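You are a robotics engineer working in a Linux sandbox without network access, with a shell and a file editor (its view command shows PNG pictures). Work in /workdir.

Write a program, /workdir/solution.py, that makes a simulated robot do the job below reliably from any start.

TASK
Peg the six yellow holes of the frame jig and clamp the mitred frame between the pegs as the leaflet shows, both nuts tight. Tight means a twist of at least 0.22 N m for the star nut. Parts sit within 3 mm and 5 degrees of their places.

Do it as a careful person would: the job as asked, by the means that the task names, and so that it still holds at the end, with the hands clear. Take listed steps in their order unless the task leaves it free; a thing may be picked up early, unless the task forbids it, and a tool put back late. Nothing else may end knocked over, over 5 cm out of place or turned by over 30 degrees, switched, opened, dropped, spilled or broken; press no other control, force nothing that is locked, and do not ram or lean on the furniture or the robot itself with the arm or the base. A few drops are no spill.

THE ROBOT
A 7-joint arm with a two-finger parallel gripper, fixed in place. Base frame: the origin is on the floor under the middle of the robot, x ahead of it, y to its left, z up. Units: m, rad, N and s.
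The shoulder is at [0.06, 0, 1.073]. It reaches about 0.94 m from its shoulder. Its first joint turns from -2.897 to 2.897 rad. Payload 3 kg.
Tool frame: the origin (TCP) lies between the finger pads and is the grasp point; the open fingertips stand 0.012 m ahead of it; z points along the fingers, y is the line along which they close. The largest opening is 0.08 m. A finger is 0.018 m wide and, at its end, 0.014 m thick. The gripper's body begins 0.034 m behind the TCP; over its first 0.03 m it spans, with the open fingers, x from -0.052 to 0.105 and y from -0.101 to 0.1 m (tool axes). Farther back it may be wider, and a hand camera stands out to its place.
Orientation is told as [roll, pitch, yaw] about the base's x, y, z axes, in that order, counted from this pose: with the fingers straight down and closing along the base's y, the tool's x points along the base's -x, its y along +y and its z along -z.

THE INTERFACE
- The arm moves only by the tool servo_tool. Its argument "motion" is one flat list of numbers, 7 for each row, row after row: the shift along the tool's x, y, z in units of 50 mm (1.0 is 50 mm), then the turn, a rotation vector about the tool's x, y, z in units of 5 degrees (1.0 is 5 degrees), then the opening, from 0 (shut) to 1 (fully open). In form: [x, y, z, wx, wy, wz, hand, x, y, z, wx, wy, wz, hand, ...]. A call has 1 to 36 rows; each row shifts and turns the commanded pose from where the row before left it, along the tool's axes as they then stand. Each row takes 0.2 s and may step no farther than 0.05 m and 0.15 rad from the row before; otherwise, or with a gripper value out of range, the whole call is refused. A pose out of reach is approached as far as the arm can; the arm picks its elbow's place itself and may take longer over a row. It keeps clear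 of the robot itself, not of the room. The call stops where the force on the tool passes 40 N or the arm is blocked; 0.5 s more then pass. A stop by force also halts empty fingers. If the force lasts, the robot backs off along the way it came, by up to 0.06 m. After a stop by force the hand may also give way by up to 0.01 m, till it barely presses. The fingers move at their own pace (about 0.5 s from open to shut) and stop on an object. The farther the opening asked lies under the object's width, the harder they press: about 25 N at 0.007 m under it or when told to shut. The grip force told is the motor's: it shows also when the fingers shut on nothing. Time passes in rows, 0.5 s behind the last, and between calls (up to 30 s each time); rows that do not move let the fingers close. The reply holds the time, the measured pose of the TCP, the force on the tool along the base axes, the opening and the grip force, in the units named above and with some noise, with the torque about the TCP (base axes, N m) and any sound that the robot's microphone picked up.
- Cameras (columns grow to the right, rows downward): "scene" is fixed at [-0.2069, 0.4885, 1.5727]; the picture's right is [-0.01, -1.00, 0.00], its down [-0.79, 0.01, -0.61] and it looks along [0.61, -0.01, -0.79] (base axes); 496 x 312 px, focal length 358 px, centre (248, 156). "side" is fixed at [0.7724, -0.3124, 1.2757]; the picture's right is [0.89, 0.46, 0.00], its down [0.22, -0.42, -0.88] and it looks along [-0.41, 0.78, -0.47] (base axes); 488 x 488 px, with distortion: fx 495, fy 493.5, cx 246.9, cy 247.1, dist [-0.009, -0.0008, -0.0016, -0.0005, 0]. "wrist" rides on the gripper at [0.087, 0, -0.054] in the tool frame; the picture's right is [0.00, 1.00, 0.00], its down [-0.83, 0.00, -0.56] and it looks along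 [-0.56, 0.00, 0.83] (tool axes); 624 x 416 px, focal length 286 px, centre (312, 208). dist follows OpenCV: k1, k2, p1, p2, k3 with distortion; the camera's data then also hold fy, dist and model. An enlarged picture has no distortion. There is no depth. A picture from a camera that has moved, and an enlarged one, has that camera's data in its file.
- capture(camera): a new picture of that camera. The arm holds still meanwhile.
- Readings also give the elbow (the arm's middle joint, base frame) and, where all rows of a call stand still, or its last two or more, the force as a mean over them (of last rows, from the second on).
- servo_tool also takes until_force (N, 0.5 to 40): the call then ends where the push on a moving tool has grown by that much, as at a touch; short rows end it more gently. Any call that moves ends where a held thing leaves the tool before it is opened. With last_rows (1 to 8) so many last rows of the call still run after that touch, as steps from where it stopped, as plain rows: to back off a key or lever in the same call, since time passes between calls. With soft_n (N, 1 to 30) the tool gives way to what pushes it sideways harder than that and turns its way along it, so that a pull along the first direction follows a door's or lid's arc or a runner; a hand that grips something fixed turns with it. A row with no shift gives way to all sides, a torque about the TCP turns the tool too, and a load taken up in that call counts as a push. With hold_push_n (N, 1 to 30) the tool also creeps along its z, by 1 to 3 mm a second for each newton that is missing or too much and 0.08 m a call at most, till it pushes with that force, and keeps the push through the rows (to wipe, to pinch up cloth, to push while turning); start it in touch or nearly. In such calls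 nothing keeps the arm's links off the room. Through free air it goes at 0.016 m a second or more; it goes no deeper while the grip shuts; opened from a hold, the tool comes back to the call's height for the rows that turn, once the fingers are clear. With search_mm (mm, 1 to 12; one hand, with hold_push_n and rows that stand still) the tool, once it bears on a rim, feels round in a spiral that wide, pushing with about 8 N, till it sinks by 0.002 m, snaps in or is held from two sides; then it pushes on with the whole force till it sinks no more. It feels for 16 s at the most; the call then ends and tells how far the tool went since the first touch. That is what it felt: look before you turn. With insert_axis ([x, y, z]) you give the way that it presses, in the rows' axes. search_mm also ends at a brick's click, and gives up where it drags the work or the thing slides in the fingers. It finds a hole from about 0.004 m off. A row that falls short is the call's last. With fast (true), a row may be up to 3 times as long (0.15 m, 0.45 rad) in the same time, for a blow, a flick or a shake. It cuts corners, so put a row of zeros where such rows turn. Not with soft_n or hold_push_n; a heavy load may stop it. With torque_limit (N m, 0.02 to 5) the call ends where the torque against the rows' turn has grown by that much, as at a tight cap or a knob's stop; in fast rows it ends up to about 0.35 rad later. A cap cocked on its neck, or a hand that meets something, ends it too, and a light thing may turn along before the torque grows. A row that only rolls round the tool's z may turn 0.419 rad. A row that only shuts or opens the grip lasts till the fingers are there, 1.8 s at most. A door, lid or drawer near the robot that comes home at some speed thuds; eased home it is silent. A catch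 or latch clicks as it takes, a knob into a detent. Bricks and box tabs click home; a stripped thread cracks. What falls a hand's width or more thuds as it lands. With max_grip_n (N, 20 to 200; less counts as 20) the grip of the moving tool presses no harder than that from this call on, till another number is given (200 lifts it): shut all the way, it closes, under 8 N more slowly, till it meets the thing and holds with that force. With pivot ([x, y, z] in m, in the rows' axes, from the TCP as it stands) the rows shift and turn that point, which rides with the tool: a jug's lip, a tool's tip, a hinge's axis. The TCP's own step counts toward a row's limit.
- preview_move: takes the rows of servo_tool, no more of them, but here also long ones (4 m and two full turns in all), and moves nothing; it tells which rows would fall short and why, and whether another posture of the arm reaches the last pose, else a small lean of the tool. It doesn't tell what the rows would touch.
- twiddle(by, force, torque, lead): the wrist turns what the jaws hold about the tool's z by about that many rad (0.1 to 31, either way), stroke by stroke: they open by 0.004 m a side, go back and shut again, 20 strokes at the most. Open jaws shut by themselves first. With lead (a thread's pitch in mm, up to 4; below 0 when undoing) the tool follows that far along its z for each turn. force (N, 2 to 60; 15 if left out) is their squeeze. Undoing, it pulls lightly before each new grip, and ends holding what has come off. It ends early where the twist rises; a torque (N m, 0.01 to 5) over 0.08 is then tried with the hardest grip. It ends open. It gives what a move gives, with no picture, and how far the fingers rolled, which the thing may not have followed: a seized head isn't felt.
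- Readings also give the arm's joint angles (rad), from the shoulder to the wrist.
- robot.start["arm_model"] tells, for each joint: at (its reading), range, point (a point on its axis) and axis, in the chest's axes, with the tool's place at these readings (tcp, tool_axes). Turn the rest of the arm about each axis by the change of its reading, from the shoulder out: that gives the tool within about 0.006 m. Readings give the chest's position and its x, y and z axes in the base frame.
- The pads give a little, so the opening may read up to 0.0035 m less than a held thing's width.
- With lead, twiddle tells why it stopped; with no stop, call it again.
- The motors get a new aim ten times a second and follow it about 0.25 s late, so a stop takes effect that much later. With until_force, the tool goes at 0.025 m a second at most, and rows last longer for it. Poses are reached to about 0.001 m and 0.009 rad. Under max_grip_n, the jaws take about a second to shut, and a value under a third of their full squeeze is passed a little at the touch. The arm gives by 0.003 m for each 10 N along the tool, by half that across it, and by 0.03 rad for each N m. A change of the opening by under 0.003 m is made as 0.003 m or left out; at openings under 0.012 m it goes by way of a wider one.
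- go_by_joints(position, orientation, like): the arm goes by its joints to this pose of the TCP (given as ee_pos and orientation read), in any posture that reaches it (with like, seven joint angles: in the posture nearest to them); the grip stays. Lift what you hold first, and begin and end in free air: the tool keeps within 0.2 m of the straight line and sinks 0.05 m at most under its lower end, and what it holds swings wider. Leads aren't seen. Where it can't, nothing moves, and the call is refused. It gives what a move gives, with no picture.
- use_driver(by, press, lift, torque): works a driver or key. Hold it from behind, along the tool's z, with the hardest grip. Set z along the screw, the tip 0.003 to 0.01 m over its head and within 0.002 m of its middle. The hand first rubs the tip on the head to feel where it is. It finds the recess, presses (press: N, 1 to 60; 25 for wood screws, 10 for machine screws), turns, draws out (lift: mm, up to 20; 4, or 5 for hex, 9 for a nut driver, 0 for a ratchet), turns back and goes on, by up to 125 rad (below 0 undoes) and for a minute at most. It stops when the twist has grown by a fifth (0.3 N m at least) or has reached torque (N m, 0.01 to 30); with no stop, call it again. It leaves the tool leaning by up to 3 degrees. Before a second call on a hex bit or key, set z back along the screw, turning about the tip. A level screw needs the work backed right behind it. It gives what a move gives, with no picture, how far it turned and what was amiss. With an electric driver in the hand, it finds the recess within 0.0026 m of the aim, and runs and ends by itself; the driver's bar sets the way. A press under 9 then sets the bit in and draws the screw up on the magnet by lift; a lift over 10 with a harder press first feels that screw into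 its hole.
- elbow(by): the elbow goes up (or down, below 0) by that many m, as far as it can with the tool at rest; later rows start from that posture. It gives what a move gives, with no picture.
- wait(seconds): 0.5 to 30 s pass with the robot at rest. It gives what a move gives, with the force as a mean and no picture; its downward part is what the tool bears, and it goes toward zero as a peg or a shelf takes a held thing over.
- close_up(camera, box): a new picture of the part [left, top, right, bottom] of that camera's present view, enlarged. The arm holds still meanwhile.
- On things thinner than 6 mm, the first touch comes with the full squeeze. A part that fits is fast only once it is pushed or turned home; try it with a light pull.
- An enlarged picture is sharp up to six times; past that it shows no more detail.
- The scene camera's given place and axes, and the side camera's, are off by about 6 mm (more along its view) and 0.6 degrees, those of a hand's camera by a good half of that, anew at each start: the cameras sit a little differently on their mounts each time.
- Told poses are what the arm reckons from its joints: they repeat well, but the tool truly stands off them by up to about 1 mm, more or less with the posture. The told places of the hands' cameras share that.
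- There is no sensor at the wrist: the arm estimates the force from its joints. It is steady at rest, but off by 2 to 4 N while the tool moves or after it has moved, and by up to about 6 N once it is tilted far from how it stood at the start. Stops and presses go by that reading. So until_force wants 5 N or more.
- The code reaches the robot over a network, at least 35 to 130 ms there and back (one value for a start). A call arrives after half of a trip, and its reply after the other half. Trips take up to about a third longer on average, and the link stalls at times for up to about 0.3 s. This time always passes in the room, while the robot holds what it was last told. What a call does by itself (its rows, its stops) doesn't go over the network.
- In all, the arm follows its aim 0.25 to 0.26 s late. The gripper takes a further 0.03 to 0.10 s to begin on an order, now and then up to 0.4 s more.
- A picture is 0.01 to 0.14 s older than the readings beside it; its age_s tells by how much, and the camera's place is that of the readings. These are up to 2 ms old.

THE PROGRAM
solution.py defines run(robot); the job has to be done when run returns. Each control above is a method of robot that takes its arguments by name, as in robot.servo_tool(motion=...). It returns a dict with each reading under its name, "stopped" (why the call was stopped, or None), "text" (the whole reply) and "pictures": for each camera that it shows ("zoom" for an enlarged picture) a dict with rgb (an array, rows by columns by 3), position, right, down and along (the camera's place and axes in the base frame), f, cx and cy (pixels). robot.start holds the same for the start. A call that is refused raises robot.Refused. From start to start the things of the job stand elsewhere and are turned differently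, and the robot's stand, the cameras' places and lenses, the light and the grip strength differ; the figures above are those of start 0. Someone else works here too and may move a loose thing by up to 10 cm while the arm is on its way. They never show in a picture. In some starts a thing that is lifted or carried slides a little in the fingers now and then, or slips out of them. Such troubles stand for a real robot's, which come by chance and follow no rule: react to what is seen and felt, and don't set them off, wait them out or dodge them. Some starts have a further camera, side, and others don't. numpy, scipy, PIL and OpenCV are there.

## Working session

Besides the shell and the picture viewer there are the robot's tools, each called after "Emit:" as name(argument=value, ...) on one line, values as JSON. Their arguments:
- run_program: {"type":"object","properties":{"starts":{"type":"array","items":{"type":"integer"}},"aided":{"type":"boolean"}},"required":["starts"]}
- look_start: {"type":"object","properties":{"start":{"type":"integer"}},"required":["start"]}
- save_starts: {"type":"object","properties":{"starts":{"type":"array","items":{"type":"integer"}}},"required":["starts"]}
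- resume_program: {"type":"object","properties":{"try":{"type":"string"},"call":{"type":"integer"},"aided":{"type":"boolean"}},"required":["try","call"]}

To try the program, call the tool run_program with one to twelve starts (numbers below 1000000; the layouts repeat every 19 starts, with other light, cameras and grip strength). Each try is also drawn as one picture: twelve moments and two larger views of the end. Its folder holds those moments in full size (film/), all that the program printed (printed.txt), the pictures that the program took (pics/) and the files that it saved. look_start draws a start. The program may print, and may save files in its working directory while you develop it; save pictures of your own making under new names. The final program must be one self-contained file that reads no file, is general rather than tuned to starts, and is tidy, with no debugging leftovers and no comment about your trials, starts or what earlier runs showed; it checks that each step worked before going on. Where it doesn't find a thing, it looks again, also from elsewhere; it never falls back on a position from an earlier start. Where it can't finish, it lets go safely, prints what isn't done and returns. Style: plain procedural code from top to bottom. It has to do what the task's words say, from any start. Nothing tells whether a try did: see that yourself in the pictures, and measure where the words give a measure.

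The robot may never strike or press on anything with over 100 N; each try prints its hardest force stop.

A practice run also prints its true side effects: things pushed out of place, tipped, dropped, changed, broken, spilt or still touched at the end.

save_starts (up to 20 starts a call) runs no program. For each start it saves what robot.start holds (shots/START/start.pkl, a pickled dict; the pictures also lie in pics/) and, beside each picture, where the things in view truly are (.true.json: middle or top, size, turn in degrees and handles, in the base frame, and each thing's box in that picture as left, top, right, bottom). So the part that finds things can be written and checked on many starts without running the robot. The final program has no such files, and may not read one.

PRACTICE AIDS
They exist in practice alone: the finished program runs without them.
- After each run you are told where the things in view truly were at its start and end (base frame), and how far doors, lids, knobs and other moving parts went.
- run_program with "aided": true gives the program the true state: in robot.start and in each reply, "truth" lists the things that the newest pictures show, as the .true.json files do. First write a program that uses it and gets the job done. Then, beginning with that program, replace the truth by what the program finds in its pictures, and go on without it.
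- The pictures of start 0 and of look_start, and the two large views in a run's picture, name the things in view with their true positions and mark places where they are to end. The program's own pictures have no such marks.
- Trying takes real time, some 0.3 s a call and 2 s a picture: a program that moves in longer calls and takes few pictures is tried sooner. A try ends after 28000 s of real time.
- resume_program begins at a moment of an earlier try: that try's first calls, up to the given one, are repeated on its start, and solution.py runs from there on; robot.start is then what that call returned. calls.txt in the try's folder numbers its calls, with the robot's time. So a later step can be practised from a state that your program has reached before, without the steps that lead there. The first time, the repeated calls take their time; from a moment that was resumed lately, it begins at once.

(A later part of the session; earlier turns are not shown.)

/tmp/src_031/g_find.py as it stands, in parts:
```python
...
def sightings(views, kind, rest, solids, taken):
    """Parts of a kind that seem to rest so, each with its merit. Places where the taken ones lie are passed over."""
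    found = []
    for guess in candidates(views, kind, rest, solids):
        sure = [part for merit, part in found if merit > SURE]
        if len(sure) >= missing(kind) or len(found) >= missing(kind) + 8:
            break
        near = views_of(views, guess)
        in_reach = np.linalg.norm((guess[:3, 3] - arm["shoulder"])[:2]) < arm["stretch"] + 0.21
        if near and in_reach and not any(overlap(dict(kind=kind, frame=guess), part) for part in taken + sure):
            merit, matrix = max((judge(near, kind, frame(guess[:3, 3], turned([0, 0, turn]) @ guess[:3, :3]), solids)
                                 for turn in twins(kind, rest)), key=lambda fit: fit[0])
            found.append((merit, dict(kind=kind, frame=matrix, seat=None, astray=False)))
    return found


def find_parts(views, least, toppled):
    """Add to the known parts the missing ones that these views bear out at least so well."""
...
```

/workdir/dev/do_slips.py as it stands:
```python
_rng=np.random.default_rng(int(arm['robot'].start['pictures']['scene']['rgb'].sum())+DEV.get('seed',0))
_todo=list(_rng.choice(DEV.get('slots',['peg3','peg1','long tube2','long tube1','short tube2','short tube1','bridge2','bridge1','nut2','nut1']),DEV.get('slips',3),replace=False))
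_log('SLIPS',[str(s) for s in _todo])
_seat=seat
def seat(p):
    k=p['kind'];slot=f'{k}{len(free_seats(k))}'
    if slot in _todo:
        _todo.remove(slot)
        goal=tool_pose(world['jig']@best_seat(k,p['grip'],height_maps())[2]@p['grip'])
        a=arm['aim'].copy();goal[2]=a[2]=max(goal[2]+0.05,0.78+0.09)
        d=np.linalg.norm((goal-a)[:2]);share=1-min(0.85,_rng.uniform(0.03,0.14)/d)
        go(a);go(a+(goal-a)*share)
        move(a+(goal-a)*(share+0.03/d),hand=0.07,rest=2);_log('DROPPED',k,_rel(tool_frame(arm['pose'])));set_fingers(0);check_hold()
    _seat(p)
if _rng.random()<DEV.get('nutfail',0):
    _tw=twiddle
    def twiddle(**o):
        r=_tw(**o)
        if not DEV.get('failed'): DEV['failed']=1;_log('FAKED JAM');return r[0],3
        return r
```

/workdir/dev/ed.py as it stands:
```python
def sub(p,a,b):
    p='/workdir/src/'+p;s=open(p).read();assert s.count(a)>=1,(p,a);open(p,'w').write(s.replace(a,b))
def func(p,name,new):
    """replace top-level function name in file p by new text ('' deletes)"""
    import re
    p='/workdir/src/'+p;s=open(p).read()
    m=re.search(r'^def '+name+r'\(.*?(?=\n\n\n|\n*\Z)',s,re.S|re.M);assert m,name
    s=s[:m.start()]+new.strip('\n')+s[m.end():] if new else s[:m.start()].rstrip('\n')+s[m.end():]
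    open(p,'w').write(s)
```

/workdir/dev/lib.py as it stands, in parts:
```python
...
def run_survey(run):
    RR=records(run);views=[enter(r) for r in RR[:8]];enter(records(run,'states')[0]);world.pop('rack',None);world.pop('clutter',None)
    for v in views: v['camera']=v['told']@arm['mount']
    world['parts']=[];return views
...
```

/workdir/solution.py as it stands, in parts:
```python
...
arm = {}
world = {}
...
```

```bash
cd /workdir; python - <<'P'
exec(open('dev/ed.py').read())
sub('g_find.py','arm["stretch"] + 0.21','arm["upper_arm"] + arm["forearm"] + arm["hand_length"]')
P
cat > dev/lint.py <<'P'
import ast,re,glob,builtins,sys
s=''.join(open(f).read() for f in sorted(glob.glob('/workdir/src/[a-y]_*.py')))
T=ast.parse(s)
for d in('arm','world'):
    used=set(re.findall(d+r'\["(\w+)"\]',s));made=set()
    for n in ast.walk(T):
        if isinstance(n,ast.Call) and isinstance(n.func,ast.Attribute) and n.func.attr=='update' and getattr(n.func.value,'id','')==d: made|={k.arg for k in n.keywords}
        if isinstance(n,ast.Subscript) and isinstance(n.ctx,ast.Store) and getattr(n.value,'id','')==d: made.add(n.slice.value)
    if used-made: print('UNKNOWN KEYS',d,used-made)
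    if made-used-set(re.findall(r'"(\w+)"',s)): print('unused keys',d,made-used-set(re.findall(r'"(\w+)"',s)))
top={n.name for n in T.body if isinstance(n,(ast.FunctionDef,ast.ClassDef))}|{x.id for n in T.body if isinstance(n,ast.Assign) for t in n.targets for x in ast.walk(t) if isinstance(x,ast.Name)}|{(a.asname or a.name) for n in T.body if isinstance(n,(ast.Import,ast.ImportFrom)) for a in n.names}
loads={x.id for x in ast.walk(T) if isinstance(x,ast.Name) and isinstance(x.ctx,ast.Load)}
if top-loads-{'run'}: print('unused',top-loads-{'run'})
for f in T.body:
    if isinstance(f,ast.FunctionDef):
        st={x.id for x in ast.walk(f) if isinstance(x,ast.Name) and isinstance(x.ctx,ast.Store)}|{x.arg for x in ast.walk(f) if isinstance(x,ast.arg)}|{x.name for x in ast.walk(f) if isinstance(x,(ast.FunctionDef,ast.ExceptHandler))}
        ld={x.id for x in ast.walk(f) if isinstance(x,ast.Name) and isinstance(x.ctx,ast.Load)}
        if ld-st-top-set(dir(builtins)): print('UNDEFINED',f.name,ld-st-top-set(dir(builtins)))
        if st-ld-{'_',f.name,None}: print('unused local',f.name,st-ld-{'_',f.name,None})
        if (st-{f.name})&top: print('shadows',f.name,(st-{f.name})&top)
P
sed -i 's|^python -m pyflakes.*|python dev/lint.py; wc -l solution.py|' build.sh
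./build.sh "dict(do=open('/workdir/dev/do_slips.py').read(),slips=3,nutfail=0.0,patience=22)"; cd dev; python - <<'P'
from lib import *
views=run_survey('031_start24');find_parts(views,0.8,False);print(len(world['parts']))
P
```

```text
shadows jig_from_rings {'misses'}
shadows trace {'pick'}
shadows best_seat {'seat'}
shadows rolling_frames {'footing'}
shadows fallen_sighting {'seat'}
shadows let_go {'seat'}
2082 solution.py
14
```

Emit:
run_program(starts=[1,4,12,15,23,3], aided=true)

```text
start 1: the program ran to its end; ended at 2152 s after 1106 calls; force stops 0; side effects: layup nut0 on the floor; picture: runs/035_start1/film.png
truly, at the start (base frame, m): locating peg middle [0.262, 0.382, 0.772], turned -45.0 degrees; locating peg middle [0.296, 0.416, 0.772], turned -45.0 degrees; locating peg middle [0.33, 0.45, 0.772], turned -45.0 degrees; locating peg middle [0.363, 0.484, 0.772], turned -45.0 degrees; locating peg middle [0.397, 0.518, 0.772], turned -45.0 degrees; locating peg middle [0.431, 0.552, 0.772], turned -45.0 degrees; long mitred tube middle [0.363, 0.566, 0.75], turned 46.0 degrees; long mitred tube middle [0.307, 0.606, 0.75], turned -151.0 degrees; short mitred tube middle [0.231, 0.445, 0.75], turned 52.0 degrees; short mitred tube middle [0.168, 0.475, 0.75], turned -127.0 degrees; clamp bridge middle [0.628, 0.485, 0.748], turned -170.0 degrees; clamp bridge middle [0.452, 0.155, 0.748], turned 30.0 degrees; star nut middle [0.564, 0.177, 0.751], turned -161.0 degrees; star nut middle [0.747, 0.25, 0.751], turned -10.0 degrees
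truly, at the end (base frame, m): locating peg middle [0.41, 0.325, 0.788], turned -44.0 degrees; locating peg middle [0.516, 0.432, 0.788], turned -50.0 degrees; locating peg middle [0.445, 0.432, 0.788], turned -32.0 degrees; locating peg middle [0.552, 0.255, 0.788], turned -45.0 degrees; locating peg middle [0.481, 0.254, 0.788], turned -44.0 degrees; locating peg middle [0.587, 0.361, 0.788], turned -44.0 degrees; long mitred tube middle [0.535, 0.38, 0.79], turned 135.0 degrees; long mitred tube middle [0.461, 0.306, 0.79], turned -45.0 degrees; short mitred tube middle [0.553, 0.289, 0.79], turned 45.0 degrees; short mitred tube middle [0.444, 0.398, 0.79], turned -135.0 degrees; clamp bridge middle [0.526, 0.314, 0.808], turned 135.0 degrees; clamp bridge middle [0.47, 0.372, 0.808], turned 135.0 degrees; star nut middle [1.318, -0.076, 0.017], turned 27.0 degrees; star nut middle [0.47, 0.371, 0.827], turned -28.0 degrees; leaflet middle [0.752, 0.584, 0.873], turned -44.0 degrees; pointed upright middle [0.695, 0.044, 0.752], turned -45.0 degrees
truly, parts that move: left fixture clamp lever turns from 0 (shut) to 98 (open) degrees: 98 at the start, 98 to 98 on the way, 98 at the end; left fixture clamp plunger slides from -1 (shut) to 14 (open) mm: 12.1 at the start, 12.1 to 12.1 on the way, 12.1 at the end
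Trying again: the long tube slipped out of the fingers.
Trying again: the short tube slipped out of the fingers.
Trying again: the fingers came down on something at the short tube.
Trying again: the fingers came down on something at the short tube.
Trying again: the fingers came down on something at the short tube.
Trying again: the long tube is not in its place.
Trying again: the nut slipped out of the fingers.
Trying again: there is no way to grip a nut.
Trying again: there is no way to grip a nut.
Trying again: there is no way to grip a nut.
Trying again: a nut is missing.
Trying again: there is no room to set a nut upright.
Trying again: there is no room to set a nut upright.
Trying again: there is no room to set a nut upright.
Trying again: there is no room to set a nut upright.
Trying again: there is no room to set a nut upright.
Trying again: there is no room to set a nut upright.
Trying again: there is no room to set a nut upright.
Not done: 1 of 2 nuts are seen in place.

start 4: the program ran to its end; ended at 1207 s after 485 calls; force stops 0; side effects: none; picture: runs/035_start4/film.png
truly, at the start (base frame, m): locating peg middle [0.226, 0.417, 0.772], turned -45.0 degrees; locating peg middle [0.26, 0.451, 0.772], turned -45.0 degrees; locating peg middle [0.294, 0.485, 0.772], turned -45.0 degrees; locating peg middle [0.328, 0.519, 0.772], turned -45.0 degrees; locating peg middle [0.362, 0.553, 0.772], turned -45.0 degrees; locating peg middle [0.396, 0.587, 0.772], turned -45.0 degrees; long mitred tube middle [0.563, 0.541, 0.75], turned 135.0 degrees; long mitred tube middle [0.269, 0.618, 0.75], turned -122.0 degrees; short mitred tube middle [0.297, 0.321, 0.75], turned -81.0 degrees; short mitred tube middle [0.185, 0.517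, 0.75], turned 140.0 degrees; clamp bridge middle [0.584, 0.147, 0.748], turned 14.0 degrees; clamp bridge middle [0.496, 0.188, 0.748], turned -44.0 degrees; star nut middle [0.636, 0.406, 0.751], turned 47.0 degrees; star nut middle [0.648, 0.281, 0.751], turned -17.0 degrees; grill rod middle [0.124, 0.583, 0.76], turned 45.0 degrees; grill rod middle [0.095, 0.612, 0.76], turned 45.0 degrees
truly, at the end (base frame, m): locating peg middle [0.41, 0.467, 0.788], turned -40.0 degrees; locating peg middle [0.516, 0.29, 0.788], turned -40.0 degrees; locating peg middle [0.552, 0.396, 0.788], turned -45.0 degrees; locating peg middle [0.481, 0.467, 0.788], turned -45.0 degrees; locating peg middle [0.445, 0.29, 0.788], turned -45.0 degrees; locating peg middle [0.375, 0.361, 0.788], turned -44.0 degrees; long mitred tube middle [0.426, 0.341, 0.79], turned -45.0 degrees; long mitred tube middle [0.5, 0.416, 0.79], turned 135.0 degrees; short mitred tube middle [0.518, 0.324, 0.79], turned 45.0 degrees; short mitred tube middle [0.408, 0.434, 0.79], turned -135.0 degrees; clamp bridge middle [0.491, 0.35, 0.808], turned 135.0 degrees; clamp bridge middle [0.436, 0.407, 0.808], turned -45.0 degrees; star nut middle [0.491, 0.35, 0.827], turned 28.0 degrees; star nut middle [0.435, 0.407, 0.827], turned -89.0 degrees; leaflet middle [0.738, 0.576, 0.873], turned -48.0 degrees; pointed upright middle [0.659, 0.08, 0.752], turned -45.0 degrees
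truly, parts that move: left fixture clamp lever turns from 0 (shut) to 98 (open) degrees: 98 at the start, 98 to 98 on the way, 98 at the end; left fixture clamp plunger slides from -1 (shut) to 14 (open) mm: 12.1 at the start, 12.1 to 12.1 on the way, 12.1 at the end
Trying again: the long tube slipped out of the fingers.
Trying again: the short tube slipped out of the fingers.
Trying again: the short tube slipped out of the fingers.
Trying again: the short tube slipped out of the fingers.
Trying again: the nut slipped out of the fingers.
The frame is clamped in the jig and both nuts are tight.

start 12: the program ran to its end; ended at 1967 s after 1016 calls; force stops 0; side effects: none; picture: runs/035_start12/film.png
truly, at the start (base frame, m): locating peg middle [0.191, 0.523, 0.772], turned -45.0 degrees; locating peg middle [0.225, 0.557, 0.772], turned -45.0 degrees; locating peg middle [0.259, 0.591, 0.772], turned -45.0 degrees; locating peg middle [0.293, 0.625, 0.772], turned -45.0 degrees; locating peg middle [0.327, 0.659, 0.772], turned -45.0 degrees; locating peg middle [0.361, 0.693, 0.772], turned -45.0 degrees; long mitred tube middle [0.273, 0.775, 0.75], turned -103.0 degrees; long mitred tube middle [0.428, 0.704, 0.75], turned -52.0 degrees; short mitred tube middle [0.136, 0.616, 0.75], turned 46.0 degrees; short mitred tube middle [0.095, 0.645, 0.75], turned 43.0 degrees; clamp bridge middle [0.563, 0.287, 0.748], turned 37.0 degrees; clamp bridge middle [0.349, 0.297, 0.748], turned -154.0 degrees; star nut middle [0.625, 0.445, 0.751], turned -50.0 degrees; star nut middle [0.629, 0.348, 0.751], turned 152.0 degrees; grill rod middle [0.088, 0.689, 0.76], turned 45.0 degrees; grill rod middle [0.06, 0.718, 0.76], turned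 45.0 degrees
truly, at the end (base frame, m): locating peg middle [0.481, 0.396, 0.788], turned -45.0 degrees; locating peg middle [0.41, 0.396, 0.788], turned -45.0 degrees; locating peg middle [0.375, 0.573, 0.788], turned -45.0 degrees; locating peg middle [0.516, 0.502, 0.788], turned -45.0 degrees; locating peg middle [0.446, 0.573, 0.788], turned -44.0 degrees; locating peg middle [0.339, 0.466, 0.788], turned -45.0 degrees; long mitred tube middle [0.465, 0.522, 0.79], turned 135.0 degrees; long mitred tube middle [0.393, 0.447, 0.79], turned -45.0 degrees; short mitred tube middle [0.44, 0.451, 0.793], turned 117.0 degrees; short mitred tube middle [0.095, 0.645, 0.75], turned 43.0 degrees; clamp bridge middle [0.563, 0.287, 0.748], turned 37.0 degrees; clamp bridge middle [0.349, 0.297, 0.748], turned -154.0 degrees; star nut middle [0.625, 0.445, 0.751], turned -50.0 degrees; star nut middle [0.629, 0.348, 0.751], turned 152.0 degrees; leaflet middle [0.709, 0.691, 0.873], turned -41.0 degrees; pointed upright middle [0.624, 0.186, 0.752], turned -45.0 degrees
truly, parts that move: left fixture clamp lever turns from 0 (shut) to 98 (open) degrees: 98 at the start, 98 to 98 on the way, 98 at the end; left fixture clamp plunger slides from -1 (shut) to 14 (open) mm: 12.1 at the start, 12.1 to 12.1 on the way, 12.1 at the end
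Trying again: the short tube slipped out of the fingers.
Trying again: the short tube is not where it was.
Trying again: the short tube is not where it was.
Trying again: the short tube is not where it was.
Trying again: the short tube is not where it was.
Trying again: the short tube is not where it was.
Trying again: the short tube is not where it was.
Trying again: the short tube is not where it was.
Trying again: the short tube is not where it was.
Trying again: the short tube is not where it was.
Trying again: the short tube is not where it was.
Not done: 0 of 2 short tubes are seen in place; 0 of 2 bridges are seen in place; 0 of 2 nuts are seen in place.

start 15: the program ran to its end; ended at 2082 s after 687 calls; force stops 0; side effects: none; picture: runs/035_start15/film.png
truly, at the start (base frame, m): locating peg middle [0.156, 0.417, 0.772], turned -45.0 degrees; locating peg middle [0.19, 0.451, 0.772], turned -45.0 degrees; locating peg middle [0.223, 0.485, 0.772], turned -45.0 degrees; locating peg middle [0.257, 0.519, 0.772], turned -45.0 degrees; locating peg middle [0.291, 0.553, 0.772], turned -45.0 degrees; locating peg middle [0.325, 0.587, 0.772], turned -45.0 degrees; long mitred tube middle [0.243, 0.574, 0.75], turned 48.0 degrees; long mitred tube middle [0.183, 0.654, 0.75], turned -126.0 degrees; short mitred tube middle [0.267, 0.322, 0.75], turned -34.0 degrees; short mitred tube middle [0.369, 0.699, 0.75], turned 157.0 degrees; clamp bridge middle [0.393, 0.151, 0.748], turned 45.0 degrees; clamp bridge middle [0.724, 0.234, 0.748], turned -137.0 degrees; star nut middle [0.474, 0.214, 0.751], turned -139.0 degrees; star nut middle [0.572, 0.242, 0.751], turned -171.0 degrees; pointed upright middle [0.589, 0.08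, 0.752], turned -45.0 degrees; left fixture clamp lever middle [0.676, -0.047, 0.892], turned to 98.0 degrees (shut 0.0, open 98.0)
truly, at the end (base frame, m): locating peg middle [0.304, 0.36, 0.788], turned -47.0 degrees; locating peg middle [0.446, 0.29, 0.788], turned -45.0 degrees; locating peg middle [0.41, 0.467, 0.788], turned -44.0 degrees; locating peg middle [0.375, 0.29, 0.788], turned -45.0 degrees; locating peg middle [0.481, 0.396, 0.788], turned -45.0 degrees; locating peg middle [0.339, 0.467, 0.788], turned -44.0 degrees; long mitred tube middle [0.355, 0.341, 0.79], turned -45.0 degrees; long mitred tube middle [0.429, 0.416, 0.79], turned -45.0 degrees; short mitred tube middle [0.447, 0.325, 0.79], turned 45.0 degrees; short mitred tube middle [0.337, 0.433, 0.79], turned -135.0 degrees; clamp bridge middle [0.421, 0.35, 0.808], turned -45.0 degrees; clamp bridge middle [0.364, 0.406, 0.808], turned -45.0 degrees; star nut middle [0.364, 0.407, 0.827], turned 88.0 degrees; star nut middle [0.421, 0.35, 0.827], turned -35.0 degrees; leaflet middle [0.634, 0.528, 0.873], turned -44.0 degrees; pointed upright middle [0.589, 0.08, 0.752], turned -45.0 degrees
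truly, parts that move: left fixture clamp lever turns from 0 (shut) to 98 (open) degrees: 98 at the start, 98 to 98 on the way, 98 at the end; left fixture clamp plunger slides from -1 (shut) to 14 (open) mm: 12.1 at the start, 12.1 to 12.1 on the way, 12.1 at the end
Trying again: the long tube slipped out of the fingers.
Trying again: the bridge slipped out of the fingers.
Trying again: the nut slipped out of the fingers.
Trying again: the short tube is not in its place.
Trying again: the nut did not take the thread.
Trying again: there is no room to set a nut upright.
Trying again: there is no room to set a nut upright.
Trying again: the nut did not take the thread.
The frame is clamped in the jig and both nuts are tight.

start 23: the program ran to its end; ended at 1153 s after 543 calls; force stops 0; side effects: none; picture: runs/035_start23/film.png
truly, at the start (base frame, m): locating peg middle [0.226, 0.417, 0.772], turned -45.0 degrees; locating peg middle [0.26, 0.451, 0.772], turned -45.0 degrees; locating peg middle [0.294, 0.485, 0.772], turned -45.0 degrees; locating peg middle [0.328, 0.519, 0.772], turned -45.0 degrees; locating peg middle [0.362, 0.553, 0.772], turned -45.0 degrees; locating peg middle [0.396, 0.587, 0.772], turned -45.0 degrees; long mitred tube middle [0.563, 0.541, 0.75], turned 135.0 degrees; long mitred tube middle [0.269, 0.618, 0.75], turned -122.0 degrees; short mitred tube middle [0.297, 0.321, 0.75], turned -81.0 degrees; short mitred tube middle [0.185, 0.517, 0.75], turned 140.0 degrees; clamp bridge middle [0.584, 0.147, 0.748], turned 14.0 degrees; clamp bridge middle [0.496, 0.188, 0.748], turned -44.0 degrees; star nut middle [0.636, 0.406, 0.751], turned 47.0 degrees; star nut middle [0.648, 0.281, 0.751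], turned -17.0 degrees; pointed upright middle [0.659, 0.08, 0.752], turned -45.0 degrees; left fixture clamp lever middle [0.747, -0.047, 0.892], turned to 98.0 degrees (shut 0.0, open 98.0)
truly, at the end (base frame, m): locating peg middle [0.41, 0.467, 0.788], turned -46.0 degrees; locating peg middle [0.552, 0.396, 0.788], turned -45.0 degrees; locating peg middle [0.481, 0.467, 0.788], turned -44.0 degrees; locating peg middle [0.375, 0.36, 0.788], turned -54.0 degrees; locating peg middle [0.445, 0.29, 0.788], turned -45.0 degrees; locating peg middle [0.516, 0.29, 0.788], turned -45.0 degrees; long mitred tube middle [0.499, 0.417, 0.79], turned 135.0 degrees; long mitred tube middle [0.426, 0.342, 0.79], turned -46.0 degrees; short mitred tube middle [0.517, 0.324, 0.79], turned 45.0 degrees; short mitred tube middle [0.408, 0.433, 0.79], turned -135.0 degrees; clamp bridge middle [0.434, 0.407, 0.808], turned 136.0 degrees; clamp bridge middle [0.491, 0.35, 0.808], turned -45.0 degrees; star nut middle [0.435, 0.407, 0.827], turned 21.0 degrees; star nut middle [0.498, 0.554, 0.757], turned -135.0 degrees; leaflet middle [0.738, 0.575, 0.873], turned -48.0 degrees; pointed upright middle [0.659, 0.08, 0.752], turned -45.0 degrees
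truly, parts that move: left fixture clamp lever turns from 0 (shut) to 98 (open) degrees: 98 at the start, 98 to 98 on the way, 98 at the end; left fixture clamp plunger slides from -1 (shut) to 14 (open) mm: 12.1 at the start, 12.1 to 12.1 on the way, 12.1 at the end
Trying again: the long tube slipped out of the fingers.
Trying again: the bridge slipped out of the fingers.
Trying again: the nut slipped out of the fingers.
Trying again: there is no room to set a nut upright.
Trying again: there is no room to set a nut upright.
Trying again: there is no room to set a nut upright.
Trying again: there is no room to set a nut upright.
Trying again: there is no room to set a nut upright.
Trying again: there is no room to set a nut upright.
Trying again: there is no room to set a nut upright.
Trying again: there is no room to set a nut upright.
Trying again: there is no room to set a nut upright.
Trying again: there is no room to set a nut upright.
Trying again: there is no room to set a nut upright.
Not done: 1 of 2 nuts are seen in place.

start 3: the program ran to its end; ended at 1441 s after 606 calls; force stops 0; side effects: none; picture: runs/035_start3/film.png
truly, at the start (base frame, m): locating peg middle [0.262, 0.453, 0.772], turned -45.0 degrees; locating peg middle [0.296, 0.486, 0.772], turned -45.0 degrees; locating peg middle [0.33, 0.52, 0.772], turned -45.0 degrees; locating peg middle [0.363, 0.554, 0.772], turned -45.0 degrees; locating peg middle [0.397, 0.588, 0.772], turned -45.0 degrees; locating peg middle [0.431, 0.622, 0.772], turned -45.0 degrees; long mitred tube middle [0.371, 0.645, 0.75], turned 48.0 degrees; long mitred tube middle [0.241, 0.657, 0.75], turned -134.0 degrees; short mitred tube middle [0.337, 0.355, 0.75],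 turned -22.0 degrees; short mitred tube middle [0.228, 0.536, 0.75], turned 14.0 degrees; clamp bridge middle [0.685, 0.485, 0.748], turned -135.0 degrees; clamp bridge middle [0.487, 0.224, 0.748], turned 45.0 degrees; star nut middle [0.636, 0.28, 0.751], turned -34.0 degrees; star nut middle [0.749, 0.383, 0.751], turned 46.0 degrees; pointed upright middle [0.695, 0.115, 0.752], turned -45.0 degrees
truly, at the end (base frame, m): locating peg middle [0.41, 0.396, 0.788], turned -44.0 degrees; locating peg middle [0.445, 0.502, 0.788], turned -45.0 degrees; locating peg middle [0.516, 0.502, 0.788], turned -45.0 degrees; locating peg middle [0.587, 0.432, 0.788], turned -44.0 degrees; locating peg middle [0.481, 0.325, 0.788], turned -43.0 degrees; locating peg middle [0.552, 0.325, 0.788], turned -45.0 degrees; long mitred tube middle [0.462, 0.376, 0.79], turned 135.0 degrees; long mitred tube middle [0.536, 0.45, 0.79], turned 135.0 degrees; short mitred tube middle [0.443, 0.468, 0.79], turned 45.0 degrees; short mitred tube middle [0.553, 0.358, 0.79], turned 45.0 degrees; clamp bridge middle [0.527, 0.385, 0.808], turned -45.0 degrees; clamp bridge middle [0.47, 0.442, 0.808], turned 135.0 degrees; star nut middle [0.527, 0.385, 0.827], turned -81.0 degrees; star nut middle [0.47, 0.442, 0.827], turned 27.0 degrees; leaflet middle [0.771, 0.631, 0.873], turned -51.0 degrees; pointed upright middle [0.695, 0.115, 0.752], turned -45.0 degrees
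truly, parts that move: left fixture clamp lever turns from 0 (shut) to 98 (open) degrees: 98 at the start, 98 to 98 on the way, 98 at the end; left fixture clamp plunger slides from -1 (shut) to 14 (open) mm: 12.1 at the start, 12.1 to 12.1 on the way, 12.1 at the end
Trying again: the peg slipped out of the fingers.
Trying again: the peg slipped out of the fingers.
Trying again: the peg slipped out of the fingers.
Trying again: the long tube slipped out of the fingers.
Trying again: the short tube slipped out of the fingers.
Trying again: the short tube slipped out of the fingers.
Trying again: the bridge would not go into its place.
Trying again: the bridge slipped out of the fingers.
Trying again: the bridge is not where it was.
The frame is clamped in the jig and both nuts are tight.
```

```bash
cd /workdir; ls; wc -l src/*; cat build.sh; ls runs | tail -8
```

```text
all_scene.png
all_wrist.png
build.sh
cal0.npy
dev
lg.sh
pics
runs
shots
sm.sh
solution.py
src
start0
tr.py
v.png
v2.png
   93 src/a_head.py
   67 src/b_geom.py
  106 src/c_move.py
  104 src/d_cam.py
  161 src/e_fit.py
  107 src/f_shape.py
  214 src/g_find.py
  335 src/h_plan.py
  123 src/h_stray.py
  240 src/i_look.py
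  437 src/j_act.py
 1987 total
#!/bin/bash
# build.sh [options-dict]  -> solution.py with the dev hook; build.sh final -> without
cd /workdir
cat src/[a-y]_*.py > solution.py
if [ "$1" != final ]; then python - "${1:-dict()}" >> solution.py <<'P'
import sys;print(open('dev/hook.py').read().replace('%OPTIONS%',sys.argv[1]))
P
fi
python dev/lint.py; wc -l solution.py
034_start3
034_start4
035_start1
035_start12
035_start15
035_start23
035_start3
035_start4
```

```bash
cd /workdir; cat src/a_head.py src/b_geom.py src/c_move.py
```

```text
"""Peg the frame jig, lay the mitred frame between the pegs and clamp it with two bridges.

Lengths are in metres. A pose is [x, y, z, roll, pitch, yaw] of the TCP in the base frame.
"""
import contextlib
import heapq
import itertools
import math

import cv2
import numpy as np
from scipy import ndimage
from scipy.spatial.transform import Rotation

# The jig, in its own frame: origin in the middle of the plate's top, x along its long side.
PLATE_HALF = np.array([0.125, 0.100])
PLATE_HEIGHT = 0.040
YELLOW_HOLES = np.array([[-0.05, 0.075], [0.05, 0.075], [-0.1, 0.025],
                         [0.1, -0.025], [-0.05, -0.075], [0.05, -0.075]])
PLAIN_HOLES = np.array([[x, y] for x in (-0.1, -0.05, 0.0, 0.05, 0.1)
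                        for y in (-0.075, -0.025, 0.025, 0.075)
                        if np.abs(YELLOW_HOLES - [x, y]).sum(1).min() > 0.01])
RING_RADIUS = 0.0165
HOLE_RADIUS = 0.0083
STUDS = np.array([[-0.04, 0.0], [0.04, 0.0]])
STUD_HEIGHT = 0.0496
RACK_FLOOR = 0.006
RACK_HEIGHT = 0.024
LEAFLET_SLOPE = 2.0
LOW_THINGS = 0.028

# The map of the bench, in the jig's frame.
MAP_LOW = np.array([-0.56, -0.32])
MAP_HIGH = np.array([0.56, 0.40])
PART_RANGE = 0.5
CELL = 0.002
FINE_CELL = 0.001

# The hand.
FINGERS_DOWN = np.diag([-1.0, 1.0, -1.0])
CAMERA_PLACE = np.array([0.0867, 0.0, -0.0531])
CAMERA_ALONG = np.array([-0.5623, 0.0, 0.8269])
FULL_OPENING = 0.08
REACH_MARGIN = 0.011
TURN_MARGIN = 0.2
ELBOW_LEAN = 0.19
WOUND_UP = 1.3
HOVER = 0.05
RELEASE_PLAY = 0.006
DRAG_OPENING = 0.03

# How each kind of part is held: the TCP's depth under its top, and how far off its middle and how
# slanted a grip may be when the part goes to its seat.
GRIP_DEPTH = {"peg": 0.013, "long tube": 0.003, "short tube": 0.001, "bridge": 0.001, "nut": 0.006}
SEATING_SHIFT = {"peg": 0, "long tube": 0.021, "short tube": 0.025, "bridge": 0.021, "nut": 0}
SEATING_PITCH = {"peg": 0.4, "long tube": 0.4, "short tube": 0.25, "bridge": 0.55, "nut": 0}

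ROUND = ("peg", "nut")
PITCHES = (0, -0.12, 0.12, -0.25, 0.25, -0.4, 0.4, 0.55, 0.7, 0.8, 0.9)
LOWEST_PITCH = -0.42
ROLLS = np.linspace(0, 1.25, 6)
STAND_RADIUS = 0.31

# Forces, and the nuts' thread.
TOUCH = 8
PRESS = 7
SETTLE = 13
NUT_TWIST = 0.4
THREAD_PITCH_MM = 1.25
THREAD_RUN = 0.0076
LEAST_ROLL = 22

# The survey: places in the jig's frame, with the camera's distance, its turn and its greatest pitch.
SURVEY = [(0, 0, 0.30, 0, 0.35), (0.22, -0.06, 0.36, 0, 0.35), (0.36, 0, 0.38, 0, 0.35), (0.25, 0.15, 0.34, 0, 0.05),
          (0, 0.15, 0.34, 0, 0.05), (-0.28, 0.15, 0.34, 0, 0.05), (-0.39, 0, 0.38, 0, 0.35),
          (-0.25, -0.06, 0.36, 0, 0.35), (-0.05, 0, 0.30, -1.3, 0.15), (0.05, 0, 0.30, 1.5, 0.15)]

# Merits of a sighting: of a part on the bench, and of one that may lie anywhere.
SURE = 0.85
LIKELY = 0.69
CLEAR = 0.74
FAINT = 0.42

# So many steps may pass without another part being seated.
PATIENCE = 30

arm = {}
world = {}


class Trouble(Exception):
    """A step that did not work."""


# ---------------------------------------------------------------- geometry

def wrap(angle, period=2 * math.pi):
    return (angle + period / 2) % period - period / 2


def turned(vector):
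    return cv2.Rodrigues(np.array(vector, float))[0]


def frame(position, rotation=np.eye(3)):
    matrix = np.eye(4)
    matrix[:3, :3] = rotation
    matrix[:3, 3] = position
    return matrix


def level_frame(x, y, z, yaw):
    return frame([x, y, z], turned([0, 0, yaw]))


def nudge(step):
    return frame(step[:3], turned(step[3:]))


def inverse(matrix):
    return frame(-matrix[:3, :3].T @ matrix[:3, 3], matrix[:3, :3].T)


def apply(matrix, points):
    return np.asarray(points) @ matrix[:3, :3].T + matrix[:3, 3]


def heading(matrix):
    return math.atan2(matrix[1, 0], matrix[0, 0])


def tool_frame(pose):
    return frame(pose[:3], turned([0, 0, pose[5]]) @ turned([0, pose[4], 0]) @ turned([pose[3], 0, 0]) @ FINGERS_DOWN)


def tool_pose(matrix, near_yaw=None):
    """The pose of a tool frame, its yaw unwrapped to the middle of the wrist's range or to near_yaw."""
    axes = matrix[:3, :3] @ FINGERS_DOWN
    pose = np.array([*matrix[:3, 3], math.atan2(axes[2, 1], axes[2, 2]), -math.asin(np.clip(axes[2, 0], -1, 1)), heading(axes)])
    if near_yaw is None:
        near_yaw = azimuth(pose) - np.mean(arm["roll_range"])
    pose[5] = near_yaw + wrap(pose[5] - near_yaw)
    return pose


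def at_height(pose, z):
    return np.array([pose[0], pose[1], z, *pose[3:]])


def raised(pose, by):
    return at_height(pose, pose[2] + by)


def azimuth(point):
    return math.atan2(point[1] - arm["shoulder"][1], point[0] - arm["shoulder"][0])


def unit(vectors):
    return vectors / np.maximum(np.linalg.norm(vectors, axis=-1, keepdims=True), 1e-12)


# ---------------------------------------------------------------- moving the arm

def meet_robot(robot):
    start = robot.start
    model = start["arm_model"]
    points = np.array(model["point"])
    tcp, tool_z = np.array(model["tcp"]), np.array(model["tool_axes"])[2]
    wrist_to_tcp, forearm = tcp - points[5], points[5] - points[3]
    arm.clear()
    world.clear()
    world.update(knocks=[], doubts=[], checked=None)
    arm.update(
        robot=robot, hand=start["opening"], held=None, mount=np.eye(4), roll_range=model["range"][6],
        shoulder=np.array(start["chest position"]) + points[0] @ np.array(start["chest axes"]),
        upper_arm=np.linalg.norm(points[3] - points[1]), forearm=np.linalg.norm(forearm),
        kink=math.acos(unit(forearm) @ model["axis"][4]),
        hand_length=wrist_to_tcp @ tool_z, wrist_offset=np.linalg.norm(np.cross(wrist_to_tcp, tool_z)))
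    note(start)
    arm["aim"] = arm["pose"].copy()


def note(reply):
    pose = np.r_[reply["ee_pos"], reply["orientation"]]
    about = azimuth(pose) - reply["joint angles"][6]
    pose[5] = about + wrap(pose[5] - about)
    arm.update(reply=reply, pose=pose, opening=reply["opening"])
    return reply


def spare_reach(pose):
    """How much farther the arm could stretch at this pose."""
    tool_z = tool_frame(pose)[:3, 2]
    wrist = pose[:3] - arm["hand_length"] * tool_z - arm["shoulder"]
    along = wrist @ tool_z
    return arm["upper_arm"] + arm["forearm"] - math.hypot(along, math.sqrt(wrist @ wrist - along ** 2) - arm["wrist_offset"])


def spare_bend(pose):
    """How well the wrist stays bent at this pose. Where it comes straight, as near the robot, it may turn over."""
    tool_z, upper, fore = tool_frame(pose)[:3, 2], arm["upper_arm"], arm["forearm"]
    wrist = pose[:3] - arm["hand_length"] * tool_z
    level = turned([0, 0, -azimuth(wrist)])
    (out, _, up), (ahead, aside, down) = level @ (wrist - arm["shoulder"]), level @ tool_z
    slope = math.atan2(down, ahead)
    out, up = out + arm["wrist_offset"] * math.sin(slope), up - arm["wrist_offset"] * math.cos(slope)
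    span = math.hypot(out, up)
    fold = math.acos(np.clip((span ** 2 + fore ** 2 - upper ** 2) / (2 * span * fore), -1, 1))
    return math.atan2(up, out) - fold - arm["kink"] - slope - abs(aside)


def spare_roll(pose):
    """How far the last joint would stand from its nearer limit at this pose."""
    joint = azimuth(pose) - pose[5]
    return min(joint - arm["roll_range"][0], arm["roll_range"][1] - joint)


def reachable(pose):
    return spare_reach(pose) > REACH_MARGIN and spare_roll(pose) > TURN_MARGIN


def rows_between(start, goal, step):
    count = max(1, math.ceil(max(np.linalg.norm(goal[:3] - start[:3]) / step,
                                 np.linalg.norm(goal[3:] - start[3:]) / 0.13)))
    frames = [tool_frame(start + (goal - start) * k / count) for k in range(count + 1)]
    rows = []
    for before, after in zip(frames, frames[1:]):
        change = inverse(before) @ after
        turn = np.degrees(Rotation.from_matrix(change[:3, :3]).as_rotvec())
        rows.append([*(change[:3, 3] / 0.05), *(turn / 5), arm["hand"] / FULL_OPENING])
    return rows


def move(*goals, hand=None, step=0.045, rest=0, pressing=False, **options):
    """Go through the poses in straight lines. Tells whether the last one was reached."""
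    if hand is not None:
        arm["hand"] = float(np.clip(hand, 0, FULL_OPENING))
    path = [arm["aim"], *[np.array(goal, float) for goal in goals]]
    rows = [row for a, b in zip(path, path[1:]) for row in rows_between(a, b, step)]
    rows += [[0] * 6 + [arm["hand"] / FULL_OPENING]] * rest
    for first in range(0, len(rows), 36):
        motion = [float(value) for row in rows[first:first + 36] for value in row]
        reply = note(arm["robot"].servo_tool(motion=motion, **options))
        if reply["stopped"] or "out of reach" in reply["text"]:
            arm["aim"] = aim_after_stop(path)
            return False
    error = arm["pose"] - path[-1]
    astray = np.linalg.norm(error[:3]) > 0.004 or np.linalg.norm(error[3:]) > 0.03
    arm["aim"] = path[-1] + (0 if pressing else 1 if astray else 0.25) * error
    return pressing or not astray


def aim_after_stop(path):
    """After a stop the commanded pose lies on the way, beside the tool."""
    for start, goal in zip(path, path[1:]):
        way = goal - start
        share = (arm["pose"] - start)[:3] @ way[:3] / (way[:3] @ way[:3] + 1e-12)
        error = arm["pose"] - start - share * way
        if -0.1 < share < 1.1 and np.linalg.norm(error[:3]) < 0.003 and np.linalg.norm(error[3:]) < 0.02:
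            return start + share * way
    return arm["pose"].copy()


def set_fingers(opening):
    move(hand=opening, rest=1, pressing=True)
```

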